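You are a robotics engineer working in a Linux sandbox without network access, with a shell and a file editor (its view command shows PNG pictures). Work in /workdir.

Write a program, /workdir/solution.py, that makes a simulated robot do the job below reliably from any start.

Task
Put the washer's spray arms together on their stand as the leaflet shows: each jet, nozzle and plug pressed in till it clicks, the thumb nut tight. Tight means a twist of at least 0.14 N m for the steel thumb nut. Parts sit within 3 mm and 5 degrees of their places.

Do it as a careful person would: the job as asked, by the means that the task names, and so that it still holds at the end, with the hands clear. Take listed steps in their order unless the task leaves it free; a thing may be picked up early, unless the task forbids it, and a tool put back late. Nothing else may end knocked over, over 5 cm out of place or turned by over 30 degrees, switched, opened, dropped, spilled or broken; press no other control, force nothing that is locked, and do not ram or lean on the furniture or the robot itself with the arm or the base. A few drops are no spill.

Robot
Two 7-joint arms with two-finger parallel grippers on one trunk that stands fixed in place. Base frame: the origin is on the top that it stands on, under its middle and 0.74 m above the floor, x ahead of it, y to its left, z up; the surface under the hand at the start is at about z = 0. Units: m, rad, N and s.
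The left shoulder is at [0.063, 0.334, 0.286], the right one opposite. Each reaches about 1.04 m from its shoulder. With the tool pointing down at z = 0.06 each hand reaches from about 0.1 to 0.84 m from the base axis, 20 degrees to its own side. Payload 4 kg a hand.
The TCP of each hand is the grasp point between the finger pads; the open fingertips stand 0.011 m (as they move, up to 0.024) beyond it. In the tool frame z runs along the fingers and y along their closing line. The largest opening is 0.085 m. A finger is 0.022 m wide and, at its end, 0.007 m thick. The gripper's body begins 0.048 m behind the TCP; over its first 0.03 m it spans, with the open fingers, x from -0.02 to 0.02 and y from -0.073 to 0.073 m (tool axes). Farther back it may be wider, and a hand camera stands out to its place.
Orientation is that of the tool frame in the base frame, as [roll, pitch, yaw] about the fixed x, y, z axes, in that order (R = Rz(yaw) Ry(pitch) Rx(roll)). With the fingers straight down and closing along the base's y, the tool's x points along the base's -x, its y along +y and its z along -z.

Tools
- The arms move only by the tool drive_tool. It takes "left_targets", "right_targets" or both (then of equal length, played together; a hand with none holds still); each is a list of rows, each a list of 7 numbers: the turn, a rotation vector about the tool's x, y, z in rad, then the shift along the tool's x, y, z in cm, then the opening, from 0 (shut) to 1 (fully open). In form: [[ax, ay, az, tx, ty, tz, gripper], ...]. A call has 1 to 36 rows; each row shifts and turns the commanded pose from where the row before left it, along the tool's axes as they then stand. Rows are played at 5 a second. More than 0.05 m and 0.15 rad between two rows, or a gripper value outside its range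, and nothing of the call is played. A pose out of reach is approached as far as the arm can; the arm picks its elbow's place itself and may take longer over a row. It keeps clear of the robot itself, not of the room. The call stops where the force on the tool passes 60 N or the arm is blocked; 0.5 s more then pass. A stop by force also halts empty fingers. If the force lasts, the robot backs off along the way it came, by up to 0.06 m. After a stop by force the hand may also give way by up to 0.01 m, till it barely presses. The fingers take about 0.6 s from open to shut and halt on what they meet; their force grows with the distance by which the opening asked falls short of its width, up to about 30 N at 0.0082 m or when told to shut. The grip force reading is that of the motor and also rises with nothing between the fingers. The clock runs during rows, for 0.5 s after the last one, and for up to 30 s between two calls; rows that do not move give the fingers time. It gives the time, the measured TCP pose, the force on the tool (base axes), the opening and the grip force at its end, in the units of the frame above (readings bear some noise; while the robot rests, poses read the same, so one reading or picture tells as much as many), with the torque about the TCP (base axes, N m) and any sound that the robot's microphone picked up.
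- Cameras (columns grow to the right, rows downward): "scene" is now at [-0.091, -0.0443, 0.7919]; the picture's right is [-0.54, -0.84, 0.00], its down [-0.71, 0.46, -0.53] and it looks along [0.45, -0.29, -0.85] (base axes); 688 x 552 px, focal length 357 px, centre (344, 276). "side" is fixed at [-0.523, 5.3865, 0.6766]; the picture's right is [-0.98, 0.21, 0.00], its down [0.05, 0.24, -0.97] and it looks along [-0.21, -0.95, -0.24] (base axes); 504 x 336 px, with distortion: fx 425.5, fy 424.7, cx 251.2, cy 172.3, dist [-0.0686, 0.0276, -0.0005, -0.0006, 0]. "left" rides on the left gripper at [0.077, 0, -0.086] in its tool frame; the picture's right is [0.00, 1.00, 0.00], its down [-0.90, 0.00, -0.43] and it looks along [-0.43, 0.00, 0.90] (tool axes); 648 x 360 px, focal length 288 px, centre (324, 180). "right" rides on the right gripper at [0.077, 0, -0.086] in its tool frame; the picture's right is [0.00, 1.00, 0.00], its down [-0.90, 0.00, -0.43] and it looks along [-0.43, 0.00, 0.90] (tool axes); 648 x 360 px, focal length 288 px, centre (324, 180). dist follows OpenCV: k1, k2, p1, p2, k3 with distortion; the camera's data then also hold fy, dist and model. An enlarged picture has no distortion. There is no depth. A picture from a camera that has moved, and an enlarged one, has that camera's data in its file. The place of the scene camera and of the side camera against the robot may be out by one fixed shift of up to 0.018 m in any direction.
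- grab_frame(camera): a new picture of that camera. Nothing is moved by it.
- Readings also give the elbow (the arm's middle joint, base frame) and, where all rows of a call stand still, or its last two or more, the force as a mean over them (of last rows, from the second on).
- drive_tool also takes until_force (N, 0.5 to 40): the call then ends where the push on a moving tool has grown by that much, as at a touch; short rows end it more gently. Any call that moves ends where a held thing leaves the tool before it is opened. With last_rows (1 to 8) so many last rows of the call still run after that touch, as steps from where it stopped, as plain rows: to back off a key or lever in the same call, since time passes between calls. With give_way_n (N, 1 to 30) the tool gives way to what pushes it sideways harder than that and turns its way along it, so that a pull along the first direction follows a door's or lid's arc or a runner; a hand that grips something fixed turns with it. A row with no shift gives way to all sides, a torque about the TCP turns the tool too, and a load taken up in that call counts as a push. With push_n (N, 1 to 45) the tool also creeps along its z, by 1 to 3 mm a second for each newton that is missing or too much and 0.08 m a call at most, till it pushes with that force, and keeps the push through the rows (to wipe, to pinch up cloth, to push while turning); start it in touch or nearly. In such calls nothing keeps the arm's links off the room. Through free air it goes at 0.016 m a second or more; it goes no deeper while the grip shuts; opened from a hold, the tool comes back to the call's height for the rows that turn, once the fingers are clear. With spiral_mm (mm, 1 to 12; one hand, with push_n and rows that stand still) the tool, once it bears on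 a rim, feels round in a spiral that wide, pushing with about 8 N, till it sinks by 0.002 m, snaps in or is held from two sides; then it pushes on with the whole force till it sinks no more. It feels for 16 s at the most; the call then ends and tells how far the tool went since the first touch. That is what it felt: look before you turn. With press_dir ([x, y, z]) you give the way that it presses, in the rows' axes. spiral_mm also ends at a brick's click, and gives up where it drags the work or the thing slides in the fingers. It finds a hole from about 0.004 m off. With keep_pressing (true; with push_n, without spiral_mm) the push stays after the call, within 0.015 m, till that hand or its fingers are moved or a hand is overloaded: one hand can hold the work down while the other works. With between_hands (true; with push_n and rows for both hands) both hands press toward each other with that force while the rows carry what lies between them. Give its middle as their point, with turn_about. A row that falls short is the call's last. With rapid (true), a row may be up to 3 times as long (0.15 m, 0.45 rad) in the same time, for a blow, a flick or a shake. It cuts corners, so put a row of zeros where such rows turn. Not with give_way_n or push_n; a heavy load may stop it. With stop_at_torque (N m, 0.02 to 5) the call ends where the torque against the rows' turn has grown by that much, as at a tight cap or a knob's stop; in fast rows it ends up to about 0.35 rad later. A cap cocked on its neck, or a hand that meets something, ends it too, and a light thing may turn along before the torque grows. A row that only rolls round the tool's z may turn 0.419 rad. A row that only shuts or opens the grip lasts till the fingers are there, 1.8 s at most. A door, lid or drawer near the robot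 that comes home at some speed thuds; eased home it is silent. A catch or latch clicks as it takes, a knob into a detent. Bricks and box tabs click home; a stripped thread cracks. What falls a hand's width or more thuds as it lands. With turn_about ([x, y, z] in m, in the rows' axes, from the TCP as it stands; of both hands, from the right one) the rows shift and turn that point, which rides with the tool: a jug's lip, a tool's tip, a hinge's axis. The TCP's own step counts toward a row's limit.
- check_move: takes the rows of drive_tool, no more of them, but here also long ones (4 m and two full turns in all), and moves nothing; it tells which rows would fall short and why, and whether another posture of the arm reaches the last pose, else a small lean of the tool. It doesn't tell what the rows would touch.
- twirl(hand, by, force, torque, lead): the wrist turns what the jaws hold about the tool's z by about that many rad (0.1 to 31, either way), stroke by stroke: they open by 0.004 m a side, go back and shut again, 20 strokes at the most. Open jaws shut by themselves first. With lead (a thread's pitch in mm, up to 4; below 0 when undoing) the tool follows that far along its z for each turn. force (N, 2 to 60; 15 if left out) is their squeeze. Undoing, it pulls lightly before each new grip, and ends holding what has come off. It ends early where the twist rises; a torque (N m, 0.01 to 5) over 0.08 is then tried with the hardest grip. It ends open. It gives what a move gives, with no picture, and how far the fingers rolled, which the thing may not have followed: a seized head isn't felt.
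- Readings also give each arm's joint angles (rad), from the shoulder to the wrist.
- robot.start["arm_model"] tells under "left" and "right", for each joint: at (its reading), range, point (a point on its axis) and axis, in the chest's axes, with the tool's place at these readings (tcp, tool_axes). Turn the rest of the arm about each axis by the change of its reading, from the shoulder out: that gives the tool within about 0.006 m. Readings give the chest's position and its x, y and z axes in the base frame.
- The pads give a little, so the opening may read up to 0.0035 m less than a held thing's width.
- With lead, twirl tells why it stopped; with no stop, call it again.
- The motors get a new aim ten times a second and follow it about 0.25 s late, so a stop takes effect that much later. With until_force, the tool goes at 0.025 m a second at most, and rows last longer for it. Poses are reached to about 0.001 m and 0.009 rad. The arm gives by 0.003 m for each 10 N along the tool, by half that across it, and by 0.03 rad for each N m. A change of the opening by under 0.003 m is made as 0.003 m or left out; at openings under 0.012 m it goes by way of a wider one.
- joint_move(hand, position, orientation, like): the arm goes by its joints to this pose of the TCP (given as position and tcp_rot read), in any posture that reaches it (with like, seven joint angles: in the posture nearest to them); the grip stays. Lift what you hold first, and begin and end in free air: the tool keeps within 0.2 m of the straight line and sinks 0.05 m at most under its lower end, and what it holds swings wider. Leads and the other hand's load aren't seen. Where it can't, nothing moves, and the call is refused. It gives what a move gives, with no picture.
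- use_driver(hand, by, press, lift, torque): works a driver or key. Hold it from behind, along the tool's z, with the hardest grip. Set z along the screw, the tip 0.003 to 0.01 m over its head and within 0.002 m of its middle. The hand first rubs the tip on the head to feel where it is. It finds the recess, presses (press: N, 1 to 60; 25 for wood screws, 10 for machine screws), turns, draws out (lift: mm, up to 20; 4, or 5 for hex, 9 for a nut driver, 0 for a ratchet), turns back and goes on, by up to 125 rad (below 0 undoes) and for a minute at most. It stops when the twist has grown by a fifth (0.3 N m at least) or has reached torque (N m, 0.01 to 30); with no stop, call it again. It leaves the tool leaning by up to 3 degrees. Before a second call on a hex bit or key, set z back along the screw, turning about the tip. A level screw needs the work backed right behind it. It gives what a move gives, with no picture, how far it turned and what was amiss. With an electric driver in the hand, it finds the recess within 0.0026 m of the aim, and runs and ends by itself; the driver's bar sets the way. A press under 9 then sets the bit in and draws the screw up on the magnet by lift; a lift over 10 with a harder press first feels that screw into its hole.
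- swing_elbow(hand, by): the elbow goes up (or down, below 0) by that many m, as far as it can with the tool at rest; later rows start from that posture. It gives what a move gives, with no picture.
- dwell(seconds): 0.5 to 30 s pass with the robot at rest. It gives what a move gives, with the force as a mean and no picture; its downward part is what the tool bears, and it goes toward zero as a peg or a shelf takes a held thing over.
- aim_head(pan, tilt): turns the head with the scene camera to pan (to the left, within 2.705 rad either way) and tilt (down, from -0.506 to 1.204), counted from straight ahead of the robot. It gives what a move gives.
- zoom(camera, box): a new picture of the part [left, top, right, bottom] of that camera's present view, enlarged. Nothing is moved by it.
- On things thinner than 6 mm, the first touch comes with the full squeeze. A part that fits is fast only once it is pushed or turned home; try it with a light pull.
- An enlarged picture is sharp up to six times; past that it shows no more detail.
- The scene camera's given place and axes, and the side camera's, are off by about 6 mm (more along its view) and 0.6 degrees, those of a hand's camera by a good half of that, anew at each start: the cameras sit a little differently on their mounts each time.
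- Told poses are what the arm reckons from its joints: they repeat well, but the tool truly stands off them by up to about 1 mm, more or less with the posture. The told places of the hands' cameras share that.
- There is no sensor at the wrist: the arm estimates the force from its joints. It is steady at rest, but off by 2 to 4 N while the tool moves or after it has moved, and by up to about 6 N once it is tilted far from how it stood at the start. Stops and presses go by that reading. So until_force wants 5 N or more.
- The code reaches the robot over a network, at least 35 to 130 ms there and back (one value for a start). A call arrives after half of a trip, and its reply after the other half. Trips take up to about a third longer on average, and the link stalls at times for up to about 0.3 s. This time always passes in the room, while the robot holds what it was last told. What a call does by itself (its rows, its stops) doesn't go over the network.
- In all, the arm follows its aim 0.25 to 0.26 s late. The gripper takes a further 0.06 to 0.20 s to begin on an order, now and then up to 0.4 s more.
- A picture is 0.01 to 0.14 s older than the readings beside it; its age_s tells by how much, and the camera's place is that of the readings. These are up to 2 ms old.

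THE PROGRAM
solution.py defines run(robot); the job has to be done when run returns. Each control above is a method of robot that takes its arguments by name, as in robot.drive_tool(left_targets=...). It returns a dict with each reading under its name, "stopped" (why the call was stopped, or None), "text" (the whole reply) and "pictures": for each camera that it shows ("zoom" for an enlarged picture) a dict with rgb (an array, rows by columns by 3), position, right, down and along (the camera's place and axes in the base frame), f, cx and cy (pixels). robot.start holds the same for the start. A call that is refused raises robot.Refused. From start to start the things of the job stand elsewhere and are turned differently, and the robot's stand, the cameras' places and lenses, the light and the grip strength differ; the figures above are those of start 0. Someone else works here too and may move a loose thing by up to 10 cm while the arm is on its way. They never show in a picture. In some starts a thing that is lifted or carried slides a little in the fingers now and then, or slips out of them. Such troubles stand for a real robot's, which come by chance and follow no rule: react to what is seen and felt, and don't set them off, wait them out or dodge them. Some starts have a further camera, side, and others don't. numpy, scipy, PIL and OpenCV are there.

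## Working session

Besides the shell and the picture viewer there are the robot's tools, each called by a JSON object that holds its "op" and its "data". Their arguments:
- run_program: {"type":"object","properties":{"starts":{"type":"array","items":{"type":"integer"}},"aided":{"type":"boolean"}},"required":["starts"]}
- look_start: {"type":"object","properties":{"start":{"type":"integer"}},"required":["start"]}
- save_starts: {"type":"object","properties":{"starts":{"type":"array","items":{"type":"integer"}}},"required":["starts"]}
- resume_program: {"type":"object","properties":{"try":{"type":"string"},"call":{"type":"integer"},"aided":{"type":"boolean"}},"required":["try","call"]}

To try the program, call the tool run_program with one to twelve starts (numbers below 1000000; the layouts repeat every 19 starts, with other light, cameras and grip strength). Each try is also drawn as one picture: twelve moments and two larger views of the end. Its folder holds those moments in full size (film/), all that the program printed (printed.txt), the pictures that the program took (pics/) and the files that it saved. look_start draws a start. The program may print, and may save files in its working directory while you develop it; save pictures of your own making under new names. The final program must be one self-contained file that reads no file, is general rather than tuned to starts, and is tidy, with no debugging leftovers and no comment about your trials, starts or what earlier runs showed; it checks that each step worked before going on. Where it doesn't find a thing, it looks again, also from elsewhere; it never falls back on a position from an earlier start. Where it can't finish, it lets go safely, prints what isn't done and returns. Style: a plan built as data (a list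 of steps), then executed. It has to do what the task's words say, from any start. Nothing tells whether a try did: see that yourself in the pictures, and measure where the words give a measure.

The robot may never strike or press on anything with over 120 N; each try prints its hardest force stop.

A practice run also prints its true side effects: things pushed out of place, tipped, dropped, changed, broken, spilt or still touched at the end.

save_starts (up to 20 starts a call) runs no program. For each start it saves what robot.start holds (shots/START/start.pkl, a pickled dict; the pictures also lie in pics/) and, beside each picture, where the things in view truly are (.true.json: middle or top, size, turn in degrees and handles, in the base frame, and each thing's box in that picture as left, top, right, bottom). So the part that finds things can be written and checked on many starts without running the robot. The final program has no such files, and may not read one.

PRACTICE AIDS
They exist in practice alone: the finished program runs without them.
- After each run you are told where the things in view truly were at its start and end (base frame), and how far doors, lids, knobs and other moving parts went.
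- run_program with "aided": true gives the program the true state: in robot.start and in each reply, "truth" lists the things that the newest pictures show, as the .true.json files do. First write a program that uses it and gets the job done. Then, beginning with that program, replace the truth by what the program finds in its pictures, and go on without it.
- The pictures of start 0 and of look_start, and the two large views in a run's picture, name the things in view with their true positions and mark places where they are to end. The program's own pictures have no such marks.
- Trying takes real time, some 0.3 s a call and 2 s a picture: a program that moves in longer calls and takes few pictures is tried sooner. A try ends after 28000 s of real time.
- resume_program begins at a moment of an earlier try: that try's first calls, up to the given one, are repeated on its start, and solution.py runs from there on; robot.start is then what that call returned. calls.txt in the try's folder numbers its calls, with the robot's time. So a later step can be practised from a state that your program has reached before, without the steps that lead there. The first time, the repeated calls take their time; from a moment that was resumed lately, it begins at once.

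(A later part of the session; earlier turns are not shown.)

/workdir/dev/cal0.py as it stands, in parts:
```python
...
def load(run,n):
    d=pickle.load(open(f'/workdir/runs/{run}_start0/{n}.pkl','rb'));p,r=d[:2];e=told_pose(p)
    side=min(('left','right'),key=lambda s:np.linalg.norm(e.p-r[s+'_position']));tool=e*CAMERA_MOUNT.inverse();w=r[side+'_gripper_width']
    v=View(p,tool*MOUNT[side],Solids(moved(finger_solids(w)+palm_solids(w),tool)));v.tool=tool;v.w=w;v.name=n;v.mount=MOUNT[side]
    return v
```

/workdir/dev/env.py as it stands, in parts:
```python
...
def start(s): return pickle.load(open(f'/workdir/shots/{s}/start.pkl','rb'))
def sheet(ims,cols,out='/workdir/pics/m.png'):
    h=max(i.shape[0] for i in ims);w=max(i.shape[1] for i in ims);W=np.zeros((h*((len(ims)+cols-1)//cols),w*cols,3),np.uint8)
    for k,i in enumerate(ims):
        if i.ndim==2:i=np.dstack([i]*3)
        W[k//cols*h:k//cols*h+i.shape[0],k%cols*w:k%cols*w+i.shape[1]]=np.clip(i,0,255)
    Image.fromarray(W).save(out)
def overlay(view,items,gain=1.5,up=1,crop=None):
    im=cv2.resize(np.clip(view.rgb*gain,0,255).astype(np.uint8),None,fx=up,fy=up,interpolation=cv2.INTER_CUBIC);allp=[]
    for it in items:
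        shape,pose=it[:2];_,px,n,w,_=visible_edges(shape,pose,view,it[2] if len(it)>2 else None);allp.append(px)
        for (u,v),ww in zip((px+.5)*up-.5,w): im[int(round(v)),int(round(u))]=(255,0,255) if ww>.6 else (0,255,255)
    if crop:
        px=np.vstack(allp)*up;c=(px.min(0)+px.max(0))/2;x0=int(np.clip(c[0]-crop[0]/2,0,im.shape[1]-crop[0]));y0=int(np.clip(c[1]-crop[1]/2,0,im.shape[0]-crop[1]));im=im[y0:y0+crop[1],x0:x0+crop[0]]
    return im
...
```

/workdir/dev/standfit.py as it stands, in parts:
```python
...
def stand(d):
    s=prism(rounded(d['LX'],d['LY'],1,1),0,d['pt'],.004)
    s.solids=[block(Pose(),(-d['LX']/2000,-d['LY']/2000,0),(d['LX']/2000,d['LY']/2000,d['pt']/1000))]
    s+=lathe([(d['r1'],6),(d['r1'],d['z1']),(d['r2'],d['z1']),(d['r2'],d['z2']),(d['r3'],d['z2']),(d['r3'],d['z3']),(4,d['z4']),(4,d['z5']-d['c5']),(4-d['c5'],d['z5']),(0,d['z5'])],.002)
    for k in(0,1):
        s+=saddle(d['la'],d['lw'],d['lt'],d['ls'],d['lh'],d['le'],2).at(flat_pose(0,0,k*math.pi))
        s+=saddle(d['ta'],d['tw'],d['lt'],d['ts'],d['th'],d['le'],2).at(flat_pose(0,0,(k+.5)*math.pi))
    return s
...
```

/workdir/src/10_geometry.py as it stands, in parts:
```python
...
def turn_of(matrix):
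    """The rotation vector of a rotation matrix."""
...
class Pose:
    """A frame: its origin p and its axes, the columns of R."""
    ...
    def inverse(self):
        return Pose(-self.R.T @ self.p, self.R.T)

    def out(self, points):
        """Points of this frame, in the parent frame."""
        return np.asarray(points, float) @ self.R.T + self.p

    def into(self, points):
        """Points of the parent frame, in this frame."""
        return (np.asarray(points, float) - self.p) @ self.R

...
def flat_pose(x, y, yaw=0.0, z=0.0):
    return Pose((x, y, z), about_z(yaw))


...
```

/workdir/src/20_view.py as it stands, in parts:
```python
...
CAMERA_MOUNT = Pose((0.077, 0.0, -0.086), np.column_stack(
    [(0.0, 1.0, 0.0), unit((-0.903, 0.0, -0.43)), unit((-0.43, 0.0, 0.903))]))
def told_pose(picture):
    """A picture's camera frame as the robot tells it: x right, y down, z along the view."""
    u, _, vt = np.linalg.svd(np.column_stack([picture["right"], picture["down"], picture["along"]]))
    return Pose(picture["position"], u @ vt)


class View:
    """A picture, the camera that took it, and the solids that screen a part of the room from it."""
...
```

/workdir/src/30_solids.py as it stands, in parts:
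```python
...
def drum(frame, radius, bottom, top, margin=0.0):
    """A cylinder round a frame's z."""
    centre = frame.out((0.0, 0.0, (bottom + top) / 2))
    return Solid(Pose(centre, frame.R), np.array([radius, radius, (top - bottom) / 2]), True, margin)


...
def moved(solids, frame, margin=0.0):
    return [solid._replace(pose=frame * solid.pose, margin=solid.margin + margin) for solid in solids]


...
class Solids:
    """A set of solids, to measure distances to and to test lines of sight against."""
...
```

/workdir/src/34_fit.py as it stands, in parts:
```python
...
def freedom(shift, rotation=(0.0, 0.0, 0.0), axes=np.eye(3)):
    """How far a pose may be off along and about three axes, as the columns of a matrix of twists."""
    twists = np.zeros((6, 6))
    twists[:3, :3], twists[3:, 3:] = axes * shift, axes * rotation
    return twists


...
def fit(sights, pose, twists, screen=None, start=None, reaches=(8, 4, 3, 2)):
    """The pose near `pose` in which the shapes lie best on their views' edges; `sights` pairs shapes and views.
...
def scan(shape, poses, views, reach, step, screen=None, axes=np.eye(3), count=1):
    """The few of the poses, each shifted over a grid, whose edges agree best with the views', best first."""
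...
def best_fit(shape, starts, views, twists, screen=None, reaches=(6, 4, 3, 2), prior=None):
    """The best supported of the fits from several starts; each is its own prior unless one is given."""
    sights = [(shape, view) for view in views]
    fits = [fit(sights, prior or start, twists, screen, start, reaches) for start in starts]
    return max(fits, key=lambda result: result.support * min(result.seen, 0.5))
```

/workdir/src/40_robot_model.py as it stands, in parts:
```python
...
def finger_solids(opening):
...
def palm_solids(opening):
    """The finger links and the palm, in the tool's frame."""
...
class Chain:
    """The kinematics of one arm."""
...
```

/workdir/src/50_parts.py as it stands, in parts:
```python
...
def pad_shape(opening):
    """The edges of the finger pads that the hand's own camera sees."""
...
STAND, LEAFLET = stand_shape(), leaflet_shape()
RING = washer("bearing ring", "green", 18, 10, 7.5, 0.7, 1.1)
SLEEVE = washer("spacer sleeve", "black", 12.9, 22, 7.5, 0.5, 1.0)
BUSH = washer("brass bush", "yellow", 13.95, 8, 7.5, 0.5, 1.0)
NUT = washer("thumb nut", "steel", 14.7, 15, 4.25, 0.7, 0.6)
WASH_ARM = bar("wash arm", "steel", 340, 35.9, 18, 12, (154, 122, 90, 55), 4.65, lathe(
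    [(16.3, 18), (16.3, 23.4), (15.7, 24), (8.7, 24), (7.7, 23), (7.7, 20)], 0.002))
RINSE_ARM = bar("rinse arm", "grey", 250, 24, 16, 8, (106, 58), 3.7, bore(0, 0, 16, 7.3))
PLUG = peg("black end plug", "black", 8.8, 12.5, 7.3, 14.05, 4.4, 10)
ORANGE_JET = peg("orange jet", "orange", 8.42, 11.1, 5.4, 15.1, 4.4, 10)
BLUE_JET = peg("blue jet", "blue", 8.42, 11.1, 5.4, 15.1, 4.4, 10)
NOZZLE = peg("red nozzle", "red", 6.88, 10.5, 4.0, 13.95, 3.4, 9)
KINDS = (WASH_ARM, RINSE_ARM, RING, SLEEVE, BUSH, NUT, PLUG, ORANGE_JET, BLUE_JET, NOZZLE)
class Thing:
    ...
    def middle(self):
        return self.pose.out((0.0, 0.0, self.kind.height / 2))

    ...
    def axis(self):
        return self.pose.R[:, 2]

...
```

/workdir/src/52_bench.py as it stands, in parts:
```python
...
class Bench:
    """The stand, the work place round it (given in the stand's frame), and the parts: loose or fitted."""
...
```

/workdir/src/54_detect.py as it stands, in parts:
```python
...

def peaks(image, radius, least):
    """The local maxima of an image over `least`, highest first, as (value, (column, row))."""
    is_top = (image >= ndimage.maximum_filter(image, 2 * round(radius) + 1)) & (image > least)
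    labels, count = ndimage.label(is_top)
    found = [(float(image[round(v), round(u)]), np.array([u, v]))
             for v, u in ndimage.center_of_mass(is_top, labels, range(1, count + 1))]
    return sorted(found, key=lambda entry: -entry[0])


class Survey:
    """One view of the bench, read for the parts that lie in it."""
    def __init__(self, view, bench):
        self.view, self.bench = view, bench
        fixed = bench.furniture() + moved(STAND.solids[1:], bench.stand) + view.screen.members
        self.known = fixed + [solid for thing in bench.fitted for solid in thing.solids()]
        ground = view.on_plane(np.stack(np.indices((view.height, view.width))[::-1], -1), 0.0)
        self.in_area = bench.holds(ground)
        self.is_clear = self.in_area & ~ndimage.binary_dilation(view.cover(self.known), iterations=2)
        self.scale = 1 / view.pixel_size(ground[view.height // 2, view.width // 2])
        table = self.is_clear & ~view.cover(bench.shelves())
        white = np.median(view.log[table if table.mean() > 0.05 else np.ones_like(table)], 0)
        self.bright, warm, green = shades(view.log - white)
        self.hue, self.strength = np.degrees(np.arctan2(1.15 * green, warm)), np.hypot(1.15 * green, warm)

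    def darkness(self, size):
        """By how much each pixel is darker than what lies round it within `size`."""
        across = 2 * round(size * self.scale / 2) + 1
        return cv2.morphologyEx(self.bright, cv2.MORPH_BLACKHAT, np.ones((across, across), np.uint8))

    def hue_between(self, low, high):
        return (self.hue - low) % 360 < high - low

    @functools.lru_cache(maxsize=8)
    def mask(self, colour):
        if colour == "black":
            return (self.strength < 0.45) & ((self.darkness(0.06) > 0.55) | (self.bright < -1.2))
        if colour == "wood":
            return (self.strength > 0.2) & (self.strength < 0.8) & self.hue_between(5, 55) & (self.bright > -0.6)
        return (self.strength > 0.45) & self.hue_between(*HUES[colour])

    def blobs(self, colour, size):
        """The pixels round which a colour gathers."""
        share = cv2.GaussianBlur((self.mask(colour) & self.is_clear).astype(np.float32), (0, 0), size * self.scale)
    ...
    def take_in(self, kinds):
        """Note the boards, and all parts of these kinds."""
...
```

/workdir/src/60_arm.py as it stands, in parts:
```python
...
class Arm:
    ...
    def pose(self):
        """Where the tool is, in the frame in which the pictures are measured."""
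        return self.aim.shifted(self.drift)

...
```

View /workdir/pics/m.png

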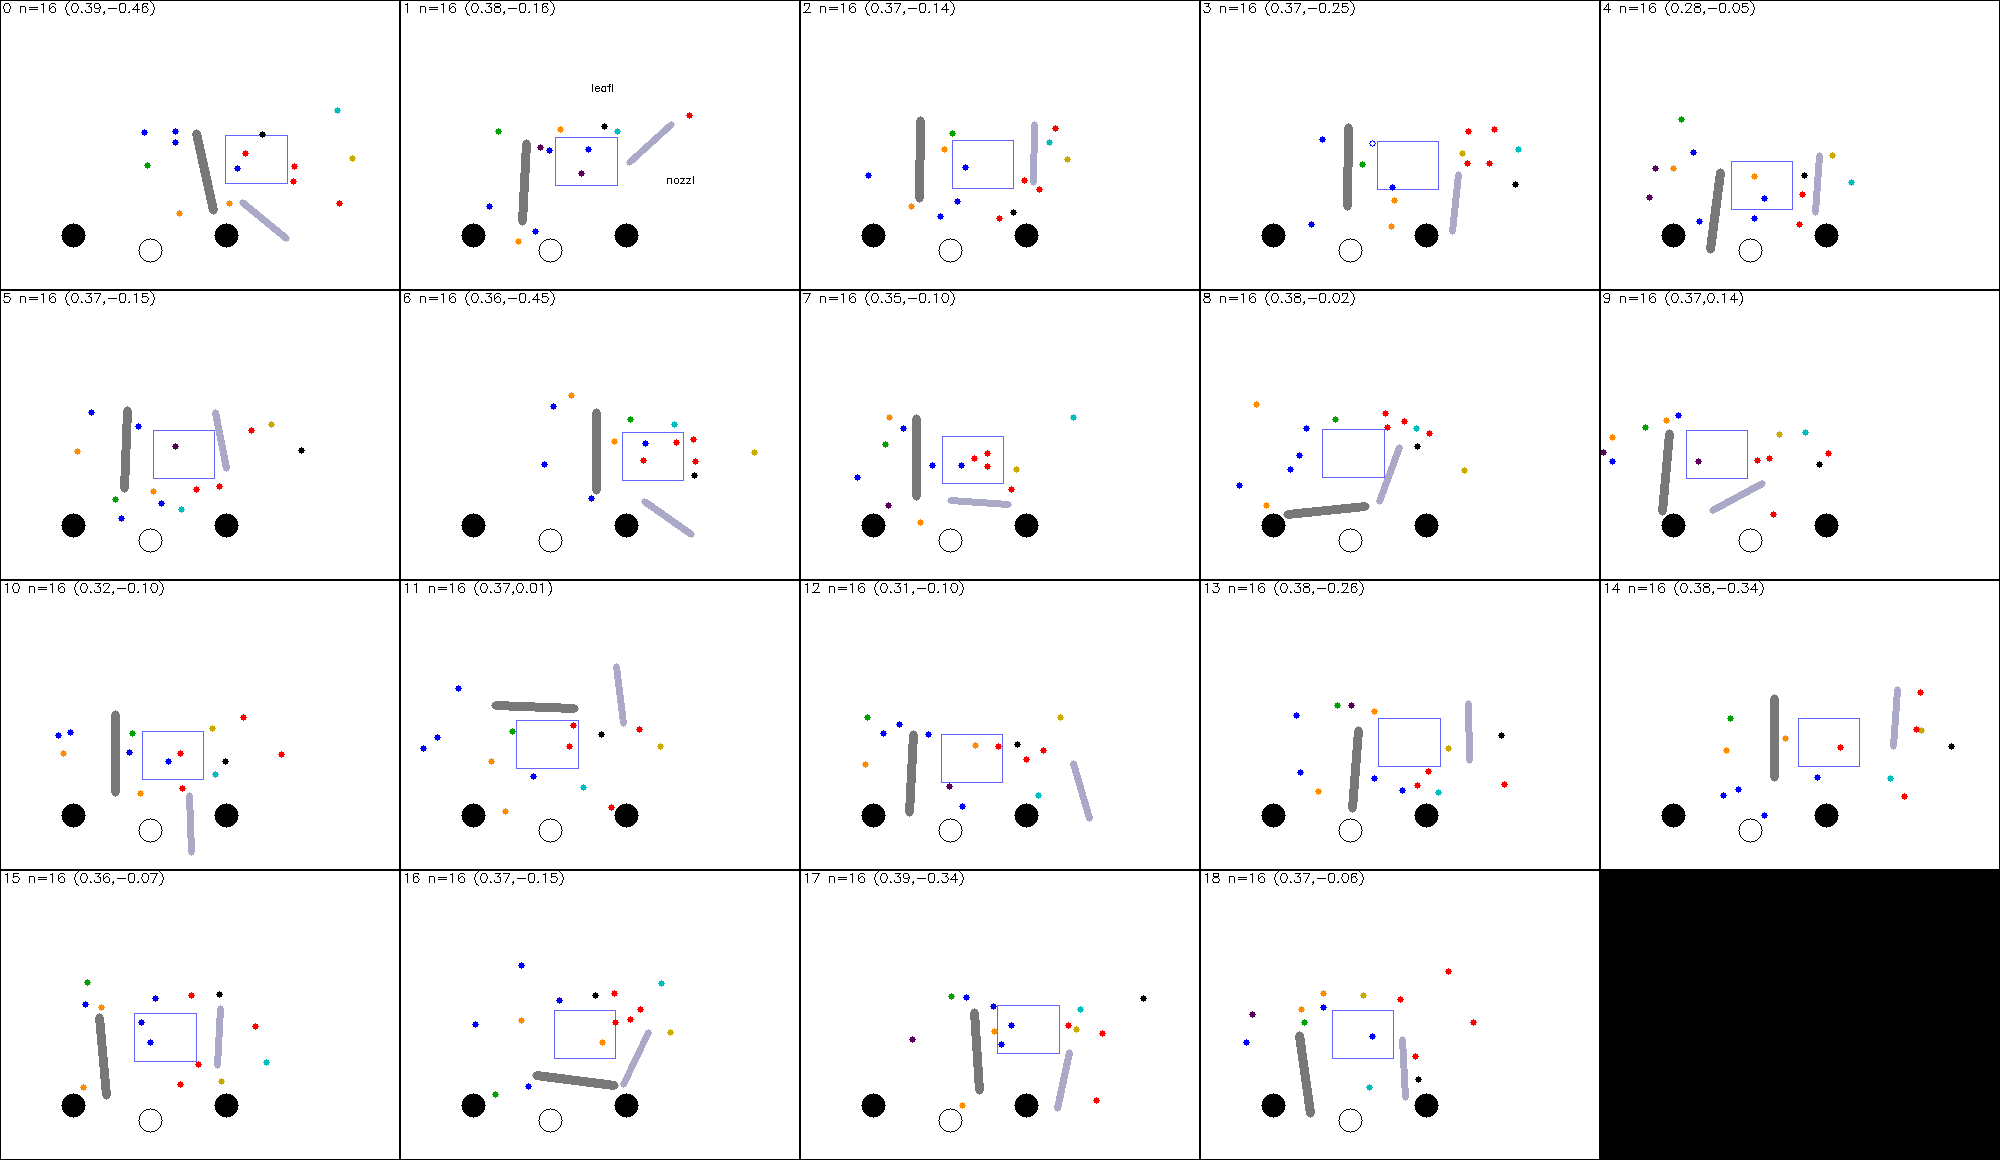

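```bash
cd /workdir; python3 - <<'E'
import re
p='src/54_detect.py';s=open(p).read()
s=s.replace('''    @functools.lru_cache(maxsize=8)
    def mask(self, colour):
        if colour == "black":''','''    def mask(self, colour):
        if colour not in self.masks:
            self.masks[colour] = self.pixels_of(colour)
        return self.masks[colour]

    def pixels_of(self, colour):
        if colour == "black":''')
s=s.replace("self.view, self.bench = view, bench\n","self.view, self.bench, self.masks = view, bench, {}\n")
s=s.replace('''def peaks(image''','''def camera_mount(pictures):
    """Where a hand's camera truly sits, from pictures of the finger pads, each with its opening."""
    sights = [(pad_shape(opening), View(picture, CAMERA_MOUNT)) for picture, opening in pictures]
    starts = scan(sights[0][0], [Pose()], [sights[0][1]], (0.012, 0.012, 0.012), 0.0015, count=3)
    fits = [fit(sights, Pose(), freedom([0.005] * 3, [0.007] * 3), None, start, (12, 8, 4, 3, 2)) for start in starts]
    best = max(fits, key=lambda result: result.support)
    return best.pose.inverse() * CAMERA_MOUNT, best.support


def peaks(image''')
open(p,'w').write(s)
E
cat > dev/det0.py <<'E'
exec(open('/workdir/dev/env.py').read())
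NAMES={'bearing':RING,'wide':WASH_ARM,'spacer':SLEEVE,'narrow':RINSE_ARM,'brass':BUSH,'steel':NUT,'red':NOZZLE,'orange':ORANGE_JET,'blue':BLUE_JET,'black':PLUG}
for s in (0,9):
    D=pickle.load(open(f'runs/008_start{s}/data.pkl','rb'));M={}
    for side in('left','right'):
        P=[(d['pic'],d['width']) for d in D if d.get('side')==side and d['tag'] in('open','half')]
        t=time.time();M[side],sup=camera_mount(P);e=(M[side]*CAMERA_MOUNT.inverse()).inverse();print(s,side,len(P),e.p*1000,np.degrees(turn_of(e.R)),'sup %.2f'%sup,'%.1fs'%(time.time()-t))
    V=[]
    for d in D:
        if d['tag']=='scan':
            tool=told_pose(d['pic'])*CAMERA_MOUNT.inverse();w=d['width']
            V.append(View(d['pic'],tool*M[d['side']],Solids(moved(finger_solids(w)+palm_solids(w),tool)+[drum(Pose((.063,y,0)),.06,0,.4) for y in(.334,-.334)])))
    S=Pose(D[-1]['stand']);t=time.time()
    r=best_fit(STAND,scan(STAND,[S],V,(.03,.03,0),.003,count=2),V,freedom((.01,.01,.001),(.002,.002,.03)));print('stand',r.pose.p,r.pose.yaw,r.support,r.seen,'%.1fs'%(time.time()-t))
    b=Bench(r.pose);t=time.time()
    r=best_fit(LEAFLET,scan(LEAFLET,[b.stand*flat_pose(.19,0,a) for a in np.radians([-6,-3,0,3,6])],V,(.07,.1,0),.005,count=3),V,freedom((.01,.01,.002),(.002,.01,.04)));print('leaflet',b.stand.into(r.pose.p),r.pose.yaw,r.support,r.seen,'%.1fs'%(time.time()-t))
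    b.leaflet=r.pose
    ims=[]
    for v in V:
        t=time.time();Survey(v,b).take_in(KINDS);print('  view %.1fs'%(time.time()-t),len(b.loose),len(b.boards),end=';')
    T={}
    for d in D:
        for t in d.get('truth') or []: T[(t['name'],tuple(t['centre']))]=t
    print()
    for th in b.loose:
        t=min(T.values(),key=lambda t:np.linalg.norm(t['centre'][:2]-th.middle[:2]));c=th.pose.out((0,0,(th.kind.height-th.kind.stem)/2))
        print('%-15s m%.2f'%(th.kind.name,th.merit),b.stand.into(c),t['name'][:12],(c-t['centre'])*1000,'yaw %.0f/%.0f'%(np.degrees(math.atan2(-th.axis[1],-th.axis[0]) if th.is_lying else th.pose.yaw),t['yaw']))
    sheet([overlay(v,[(th.kind.shape,th.pose) for th in b.loose]+[(STAND,b.stand),(LEAFLET,b.leaflet)],1.2) for v in V],3,f'pics/m{s}.png')
E
python3 dev/det0.py
```

```text
0 left 2 [ 5.05 -1.77 -2.64] [ 0.074 -0.036 -0.093] sup 0.98 0.9s
0 right 2 [-0.73   0.052 -1.267] [-0.151 -0.105 -0.155] sup 0.95 0.3s
stand [ 0.375 -0.449  0.   ] 0.001203840736437132 0.47739056900527344 0.9999999999986241 0.9s
leaflet [ 0.169 -0.046 -0.   ] 0.00800233504342714 0.60127434567749 0.6380948981252905 0.5s
  view 3.5s 2 0;  view 1.9s 4 0;  view 5.3s 9 1;  view 2.3s 10 1;  view 4.7s 11 1;  view 1.0s 11 1;  view 3.4s 15 2;  view 3.6s 16 2;  view 3.4s 16 2;  view 3.1s 16 2;
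spacer sleeve   m0.61 [ 0.129 -0.039  0.01 ] spacer sleev [-0.478 -0.107 -0.393] yaw 0/62
red nozzle      m0.77 [0.044 0.033 0.013] red rinse no [-0.209  0.669 -0.559] yaw 101/101
brass bush      m0.85 [ 0.022 -0.43   0.002] brass bush [0.434 0.801 0.016] yaw -0/-20
thumb nut       m0.56 [ 0.229 -0.366  0.006] steel thumb  [-0.478 -0.007 -0.835] yaw 0/159
wash arm        m0.75 [-0.036  0.212  0.01 ] wide wash ar [-1.256  2.206 -2.524] yaw 12/12
orange jet      m0.87 [-0.172  0.104  0.008] orange wash  [ 0.52   0.667 -0.879] yaw 114/114
blue jet        m0.75 [-0.02   0.069  0.014] blue wash je [ 0.036  0.696 -0.793] yaw -18/-18
red nozzle      m0.76 [-0.011 -0.177  0.006] red rinse no [ 0.057  0.428 -0.684] yaw -66/-66
red nozzle      m0.87 [-0.074 -0.172  0.006] red rinse no [ 0.458  0.835 -0.338] yaw -102/-102
red nozzle      m0.81 [-0.173 -0.374  0.005] red rinse no [-0.273  0.25  -0.64 ] yaw 100/100
rinse arm       m0.84 [-0.245 -0.048  0.008] narrow rinse [-0.301  0.991 -0.137] yaw 51/141
black end plug  m0.88 [0.208 0.218 0.009] blue wash je [  65.879 -118.917   -0.463] yaw -23/-55
black end plug  m0.90 [0.2   0.349 0.01 ] blue wash je [57.218 11.84  -0.443] yaw 74/-55
blue jet        m0.89 [0.143 0.339 0.009] blue wash je [-0.161  2.282 -0.981] yaw -55/-55
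blue jet        m0.83 [0.094 0.339 0.009] blue wash je [-0.783  1.991 -0.967] yaw -151/-151
orange jet      m0.86 [-0.219  0.325  0.009] orange wash  [-2.481  2.101 -1.009] yaw -36/-36
9 left 2 [ 1.227 -3.007 -4.105] [ 0.039  0.084 -0.215] sup 0.94 0.9s
9 right 2 [-1.421 -0.258  9.752] [0.204 0.363 0.028] sup 0.98 0.2s
stand [ 0.375  0.151 -0.001] -0.0005957791302421648 0.48633685440087543 0.9658653956561619 0.9s
leaflet [ 0.216  0.006 -0.002] 0.0020901279868270517 0.48641504195966484 0.3916038551954011 0.5s
  view 4.4s 5 0;  view 1.6s 7 0;  view 4.4s 12 1;  view 2.9s 13 1;  view 1.0s 14 1;  view 3.6s 14 1;  view 3.7s 17 2;  view 3.3s 17 2;  view 3.0s 19 2;  view 3.4s 19 2;  view 2.4s 19 2;  view 2.1s 20 2;
spacer sleeve   m0.46 [ 0.1   -0.013  0.019] black end pl [133.545 -85.626   3.204] yaw -180/110
brass bush      m0.81 [ 0.083 -0.277  0.004] brass bush [-0.341  0.531  0.231] yaw 0/-89
thumb nut       m0.44 [0.073 0.212 0.008] orange wash  [-72.079  -0.168  -1.55 ] yaw -0/-44
orange jet      m0.84 [0.146 0.212 0.009] orange wash  [ 0.797 -0.817 -0.8  ] yaw -44/-44
blue jet        m0.87 [0.169 0.16  0.009] blue wash je [ 1.304  0.147 -1.013] yaw -58/-58
thumb nut       m0.59 [ 0.093 -0.391  0.007] steel thumb  [ 0.657  0.264 -0.791] yaw 0/26
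red nozzle      m0.86 [ 0.003 -0.494  0.006] red rinse no [ 0.274  0.15  -0.469] yaw -68/-68
wash arm        m0.74 [-0.079  0.216  0.01 ] wide wash ar [ 1.168  0.726 -3.604] yaw -6/-5
rinse arm       m0.81 [-0.184 -0.097  0.008] narrow rinse [ 3.073  0.395 -0.935] yaw -61/29
black end plug  m0.79 [-0.035  0.073  0.014] black end pl [-1.069  0.871 -1.419] yaw 110/110
red nozzle      m0.92 [-0.029 -0.185  0.007] red rinse no [-0.083 -0.135 -0.267] yaw 83/83
red nozzle      m0.94 [-0.021 -0.233  0.007] red rinse no [-0.019  0.624 -0.254] yaw 75/75
spacer sleeve   m0.85 [-0.047 -0.452  0.01 ] spacer sleev [ 0.249  0.193 -0.259] yaw -0/110
red nozzle      m0.93 [-0.261 -0.252  0.007] red rinse no [ 2.413  0.086 -0.346] yaw -59/-59
bearing ring    m0.74 [0.114 0.305 0.006] bearing ring [-1.294  0.854 -0.183] yaw -0/-167
black end plug  m0.75 [0.006 0.487 0.01 ] black end pl [-0.891  1.955 -1.101] yaw 117/117
orange jet      m0.79 [0.068 0.452 0.009] orange wash  [-1.631  2.443 -1.302] yaw 68/68
blue jet        m0.74 [-0.033  0.449  0.01 ] blue wash je [-1.516  1.896 -1.179] yaw -95/-95
blue jet        m0.71 [-0.155  0.463  0.01 ] blue wash je [-1.756  2.17  -1.332] yaw 176/176
blue jet        m0.74 [-0.222  0.424  0.01 ] blue wash je [-0.055  2.562 -1.147] yaw 174/175
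```

View /workdir/pics/m9.png

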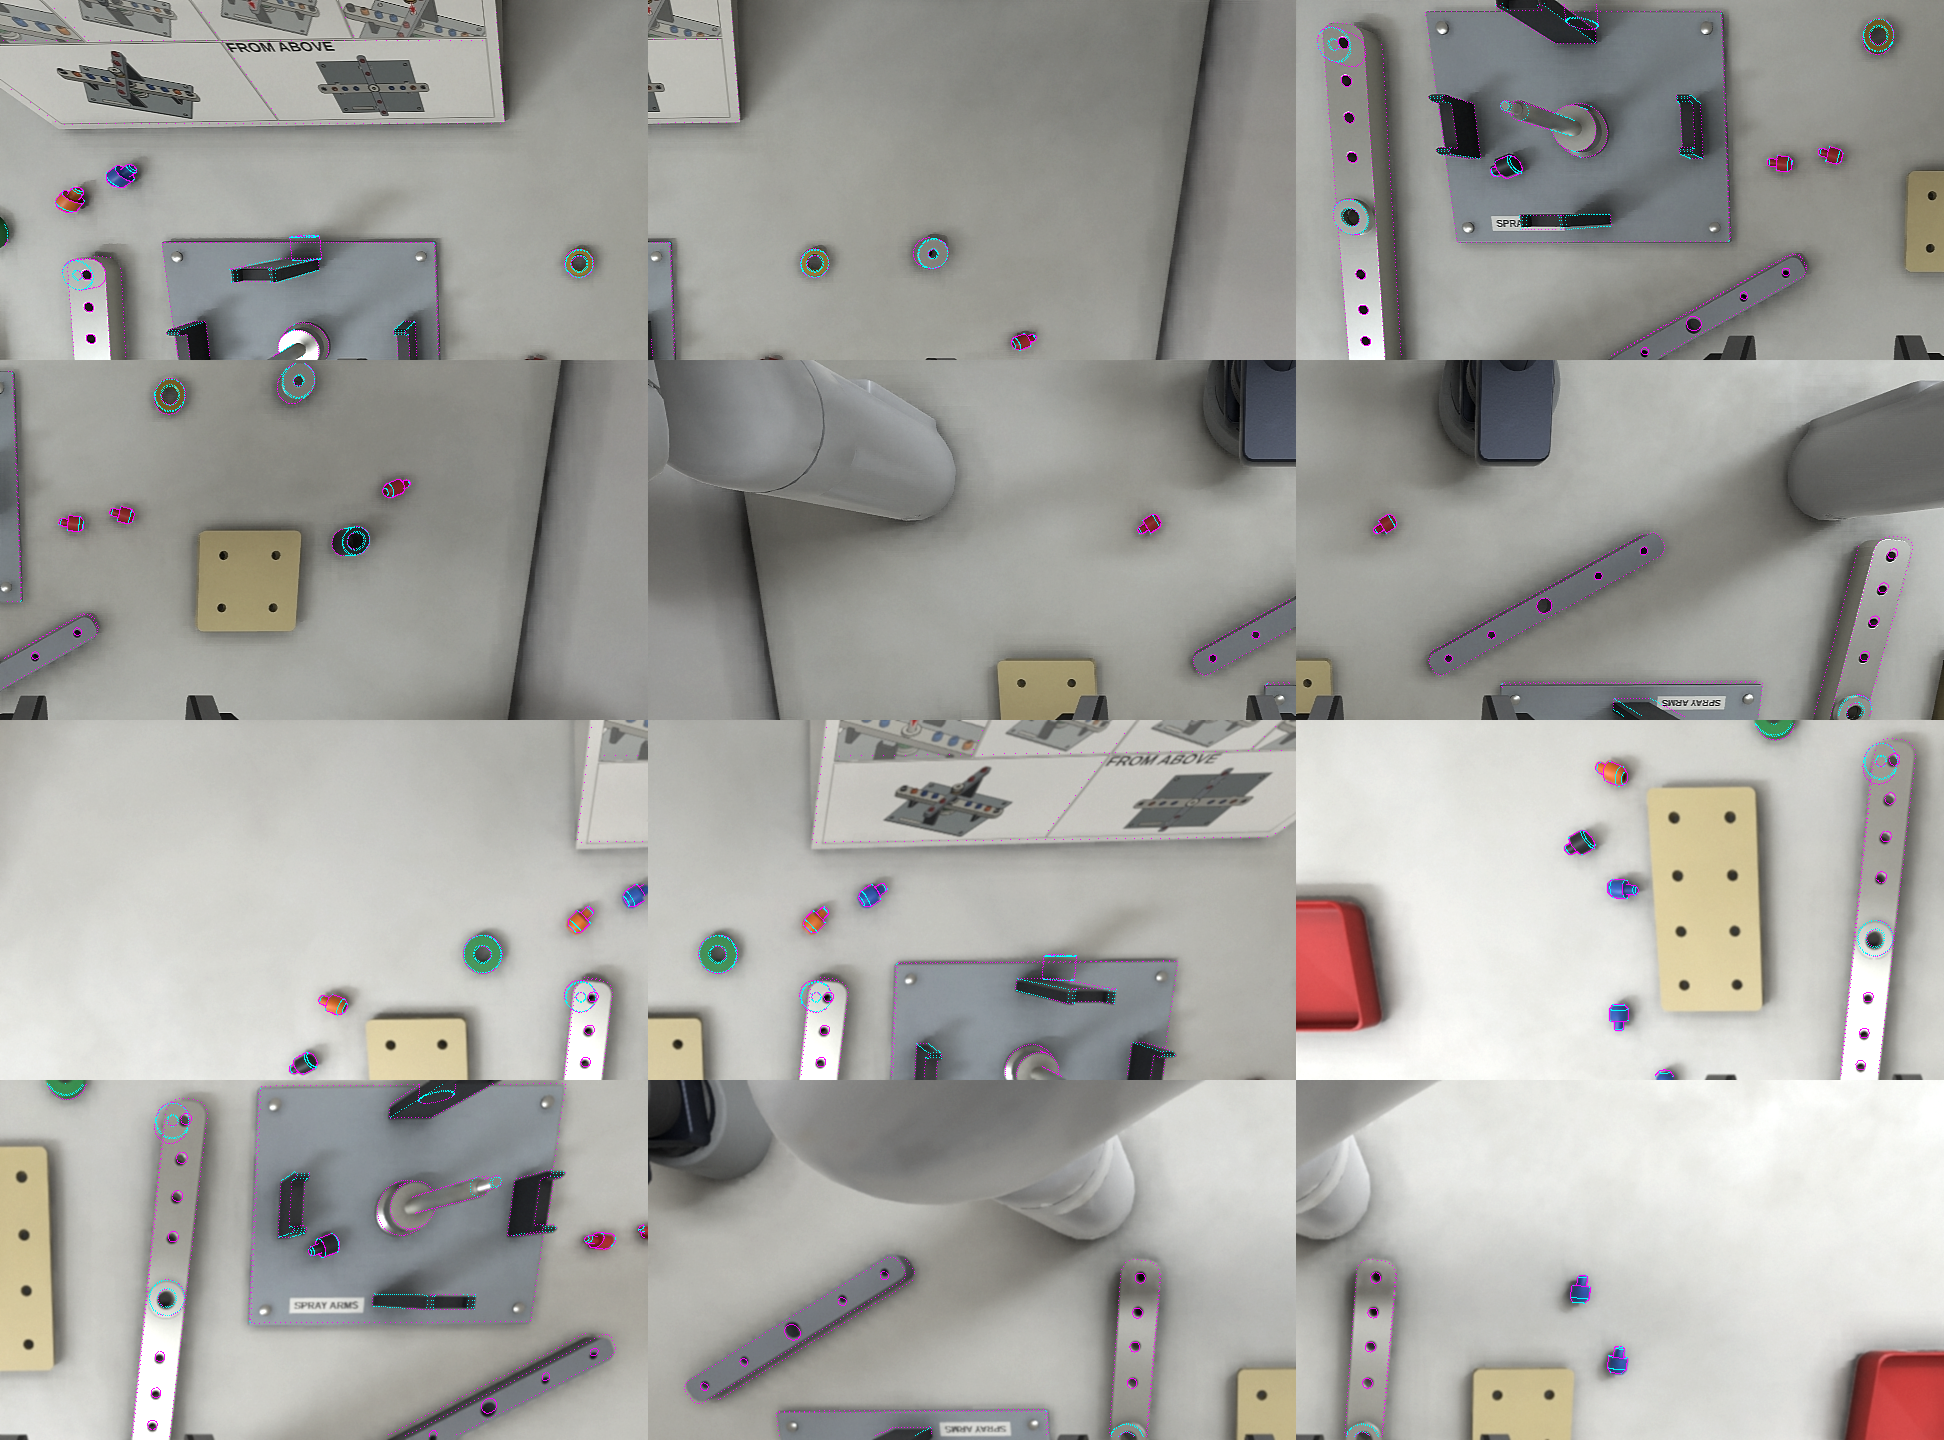

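```bash
cd /workdir; grep -h "heard" runs/01*/printed.txt | head -5 | cut -c1-250; grep -h ">>" runs/0*/printed.txt | cut -c1-220 | sed 's/[0-9.]*//g' | sort | uniq -c | sort -rn | head; python3 - <<'E'
exec(open('/workdir/dev/env.py').read())
st=start(0);chest=Pose(st["chest position"], np.transpose(st["chest axes"]))
for side in('left','right'):
    c=Chain(st['arm_model'][side],chest);print(c.limits.T,c.upper,c.fore,c.hand)
    q=np.array(st[side+'_joint angles']);print(c.zero,q);print(c.axes.round(2).tolist());print(c.tool.R.round(2).tolist())
print([k for k in st])
E
```

```text
  >> 90.5 drive_tool ['heard: snap'] []
      1   >>  drive_tool ['heard: snap'] []
[[-3.054 -2.199 -3.054  0.035 -3.054 -2.042 -3.054]
 [ 3.054  2.199  3.054  2.531  3.054  2.042  3.054]] 0.4207617468514741 0.3144467125897728 0.3095003231016601
[ 0.631  0.548 -0.158  0.808  0.083  1.79   2.393] [ 0.632  0.548 -0.159  0.808  0.084  1.791  2.393]
[[0.0, 0.0, -1.0], [0.59, 0.81, 0.0], [0.42, -0.31, 0.85], [0.69, 0.72, -0.08], [0.72, -0.66, 0.22], [0.68, 0.73, -0.0], [-0.0, -0.0, -1.0]]
[[-1.0, -0.0, -0.0], [-0.0, 1.0, -0.0], [0.0, -0.0, -1.0]]
[[-3.054 -2.199 -3.054  0.035 -3.054 -2.042 -3.054]
 [ 3.054  2.199  3.054  2.531  3.054  2.042  3.054]] 0.42077516703769485 0.3143894161722369 0.3095000807754467
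[-0.076  0.198  0.608  1.635 -0.116  1.344 -2.441] [-0.077  0.199  0.607  1.635 -0.115  1.344 -2.44 ]
[[0.0, 0.0, 1.0], [0.08, 1.0, 0.0], [-0.2, 0.01, -0.98], [0.62, 0.78, -0.11], [-0.75, 0.63, 0.22], [0.64, 0.76, 0.0], [-0.0, 0.0, 1.0]]
[[-1.0, -0.0, 0.0], [-0.0, 1.0, -0.0], [-0.0, -0.0, -1.0]]
['stopped', 'text', 'clock', 'left_position', 'left_tcp_rot', 'left_force', 'left_torque', 'left_gripper_width', 'left_finger_force', 'left_joint angles', 'left_elbow', 'right_position', 'right_tcp_rot', 'right_force', 'right_torque', 'right_gripper_width', 'right_finger_force', 'right_joint angles', 'right_elbow', 'chest position', 'chest axes', 'head pan, tilt', 'pictures', 'arm_model']
```

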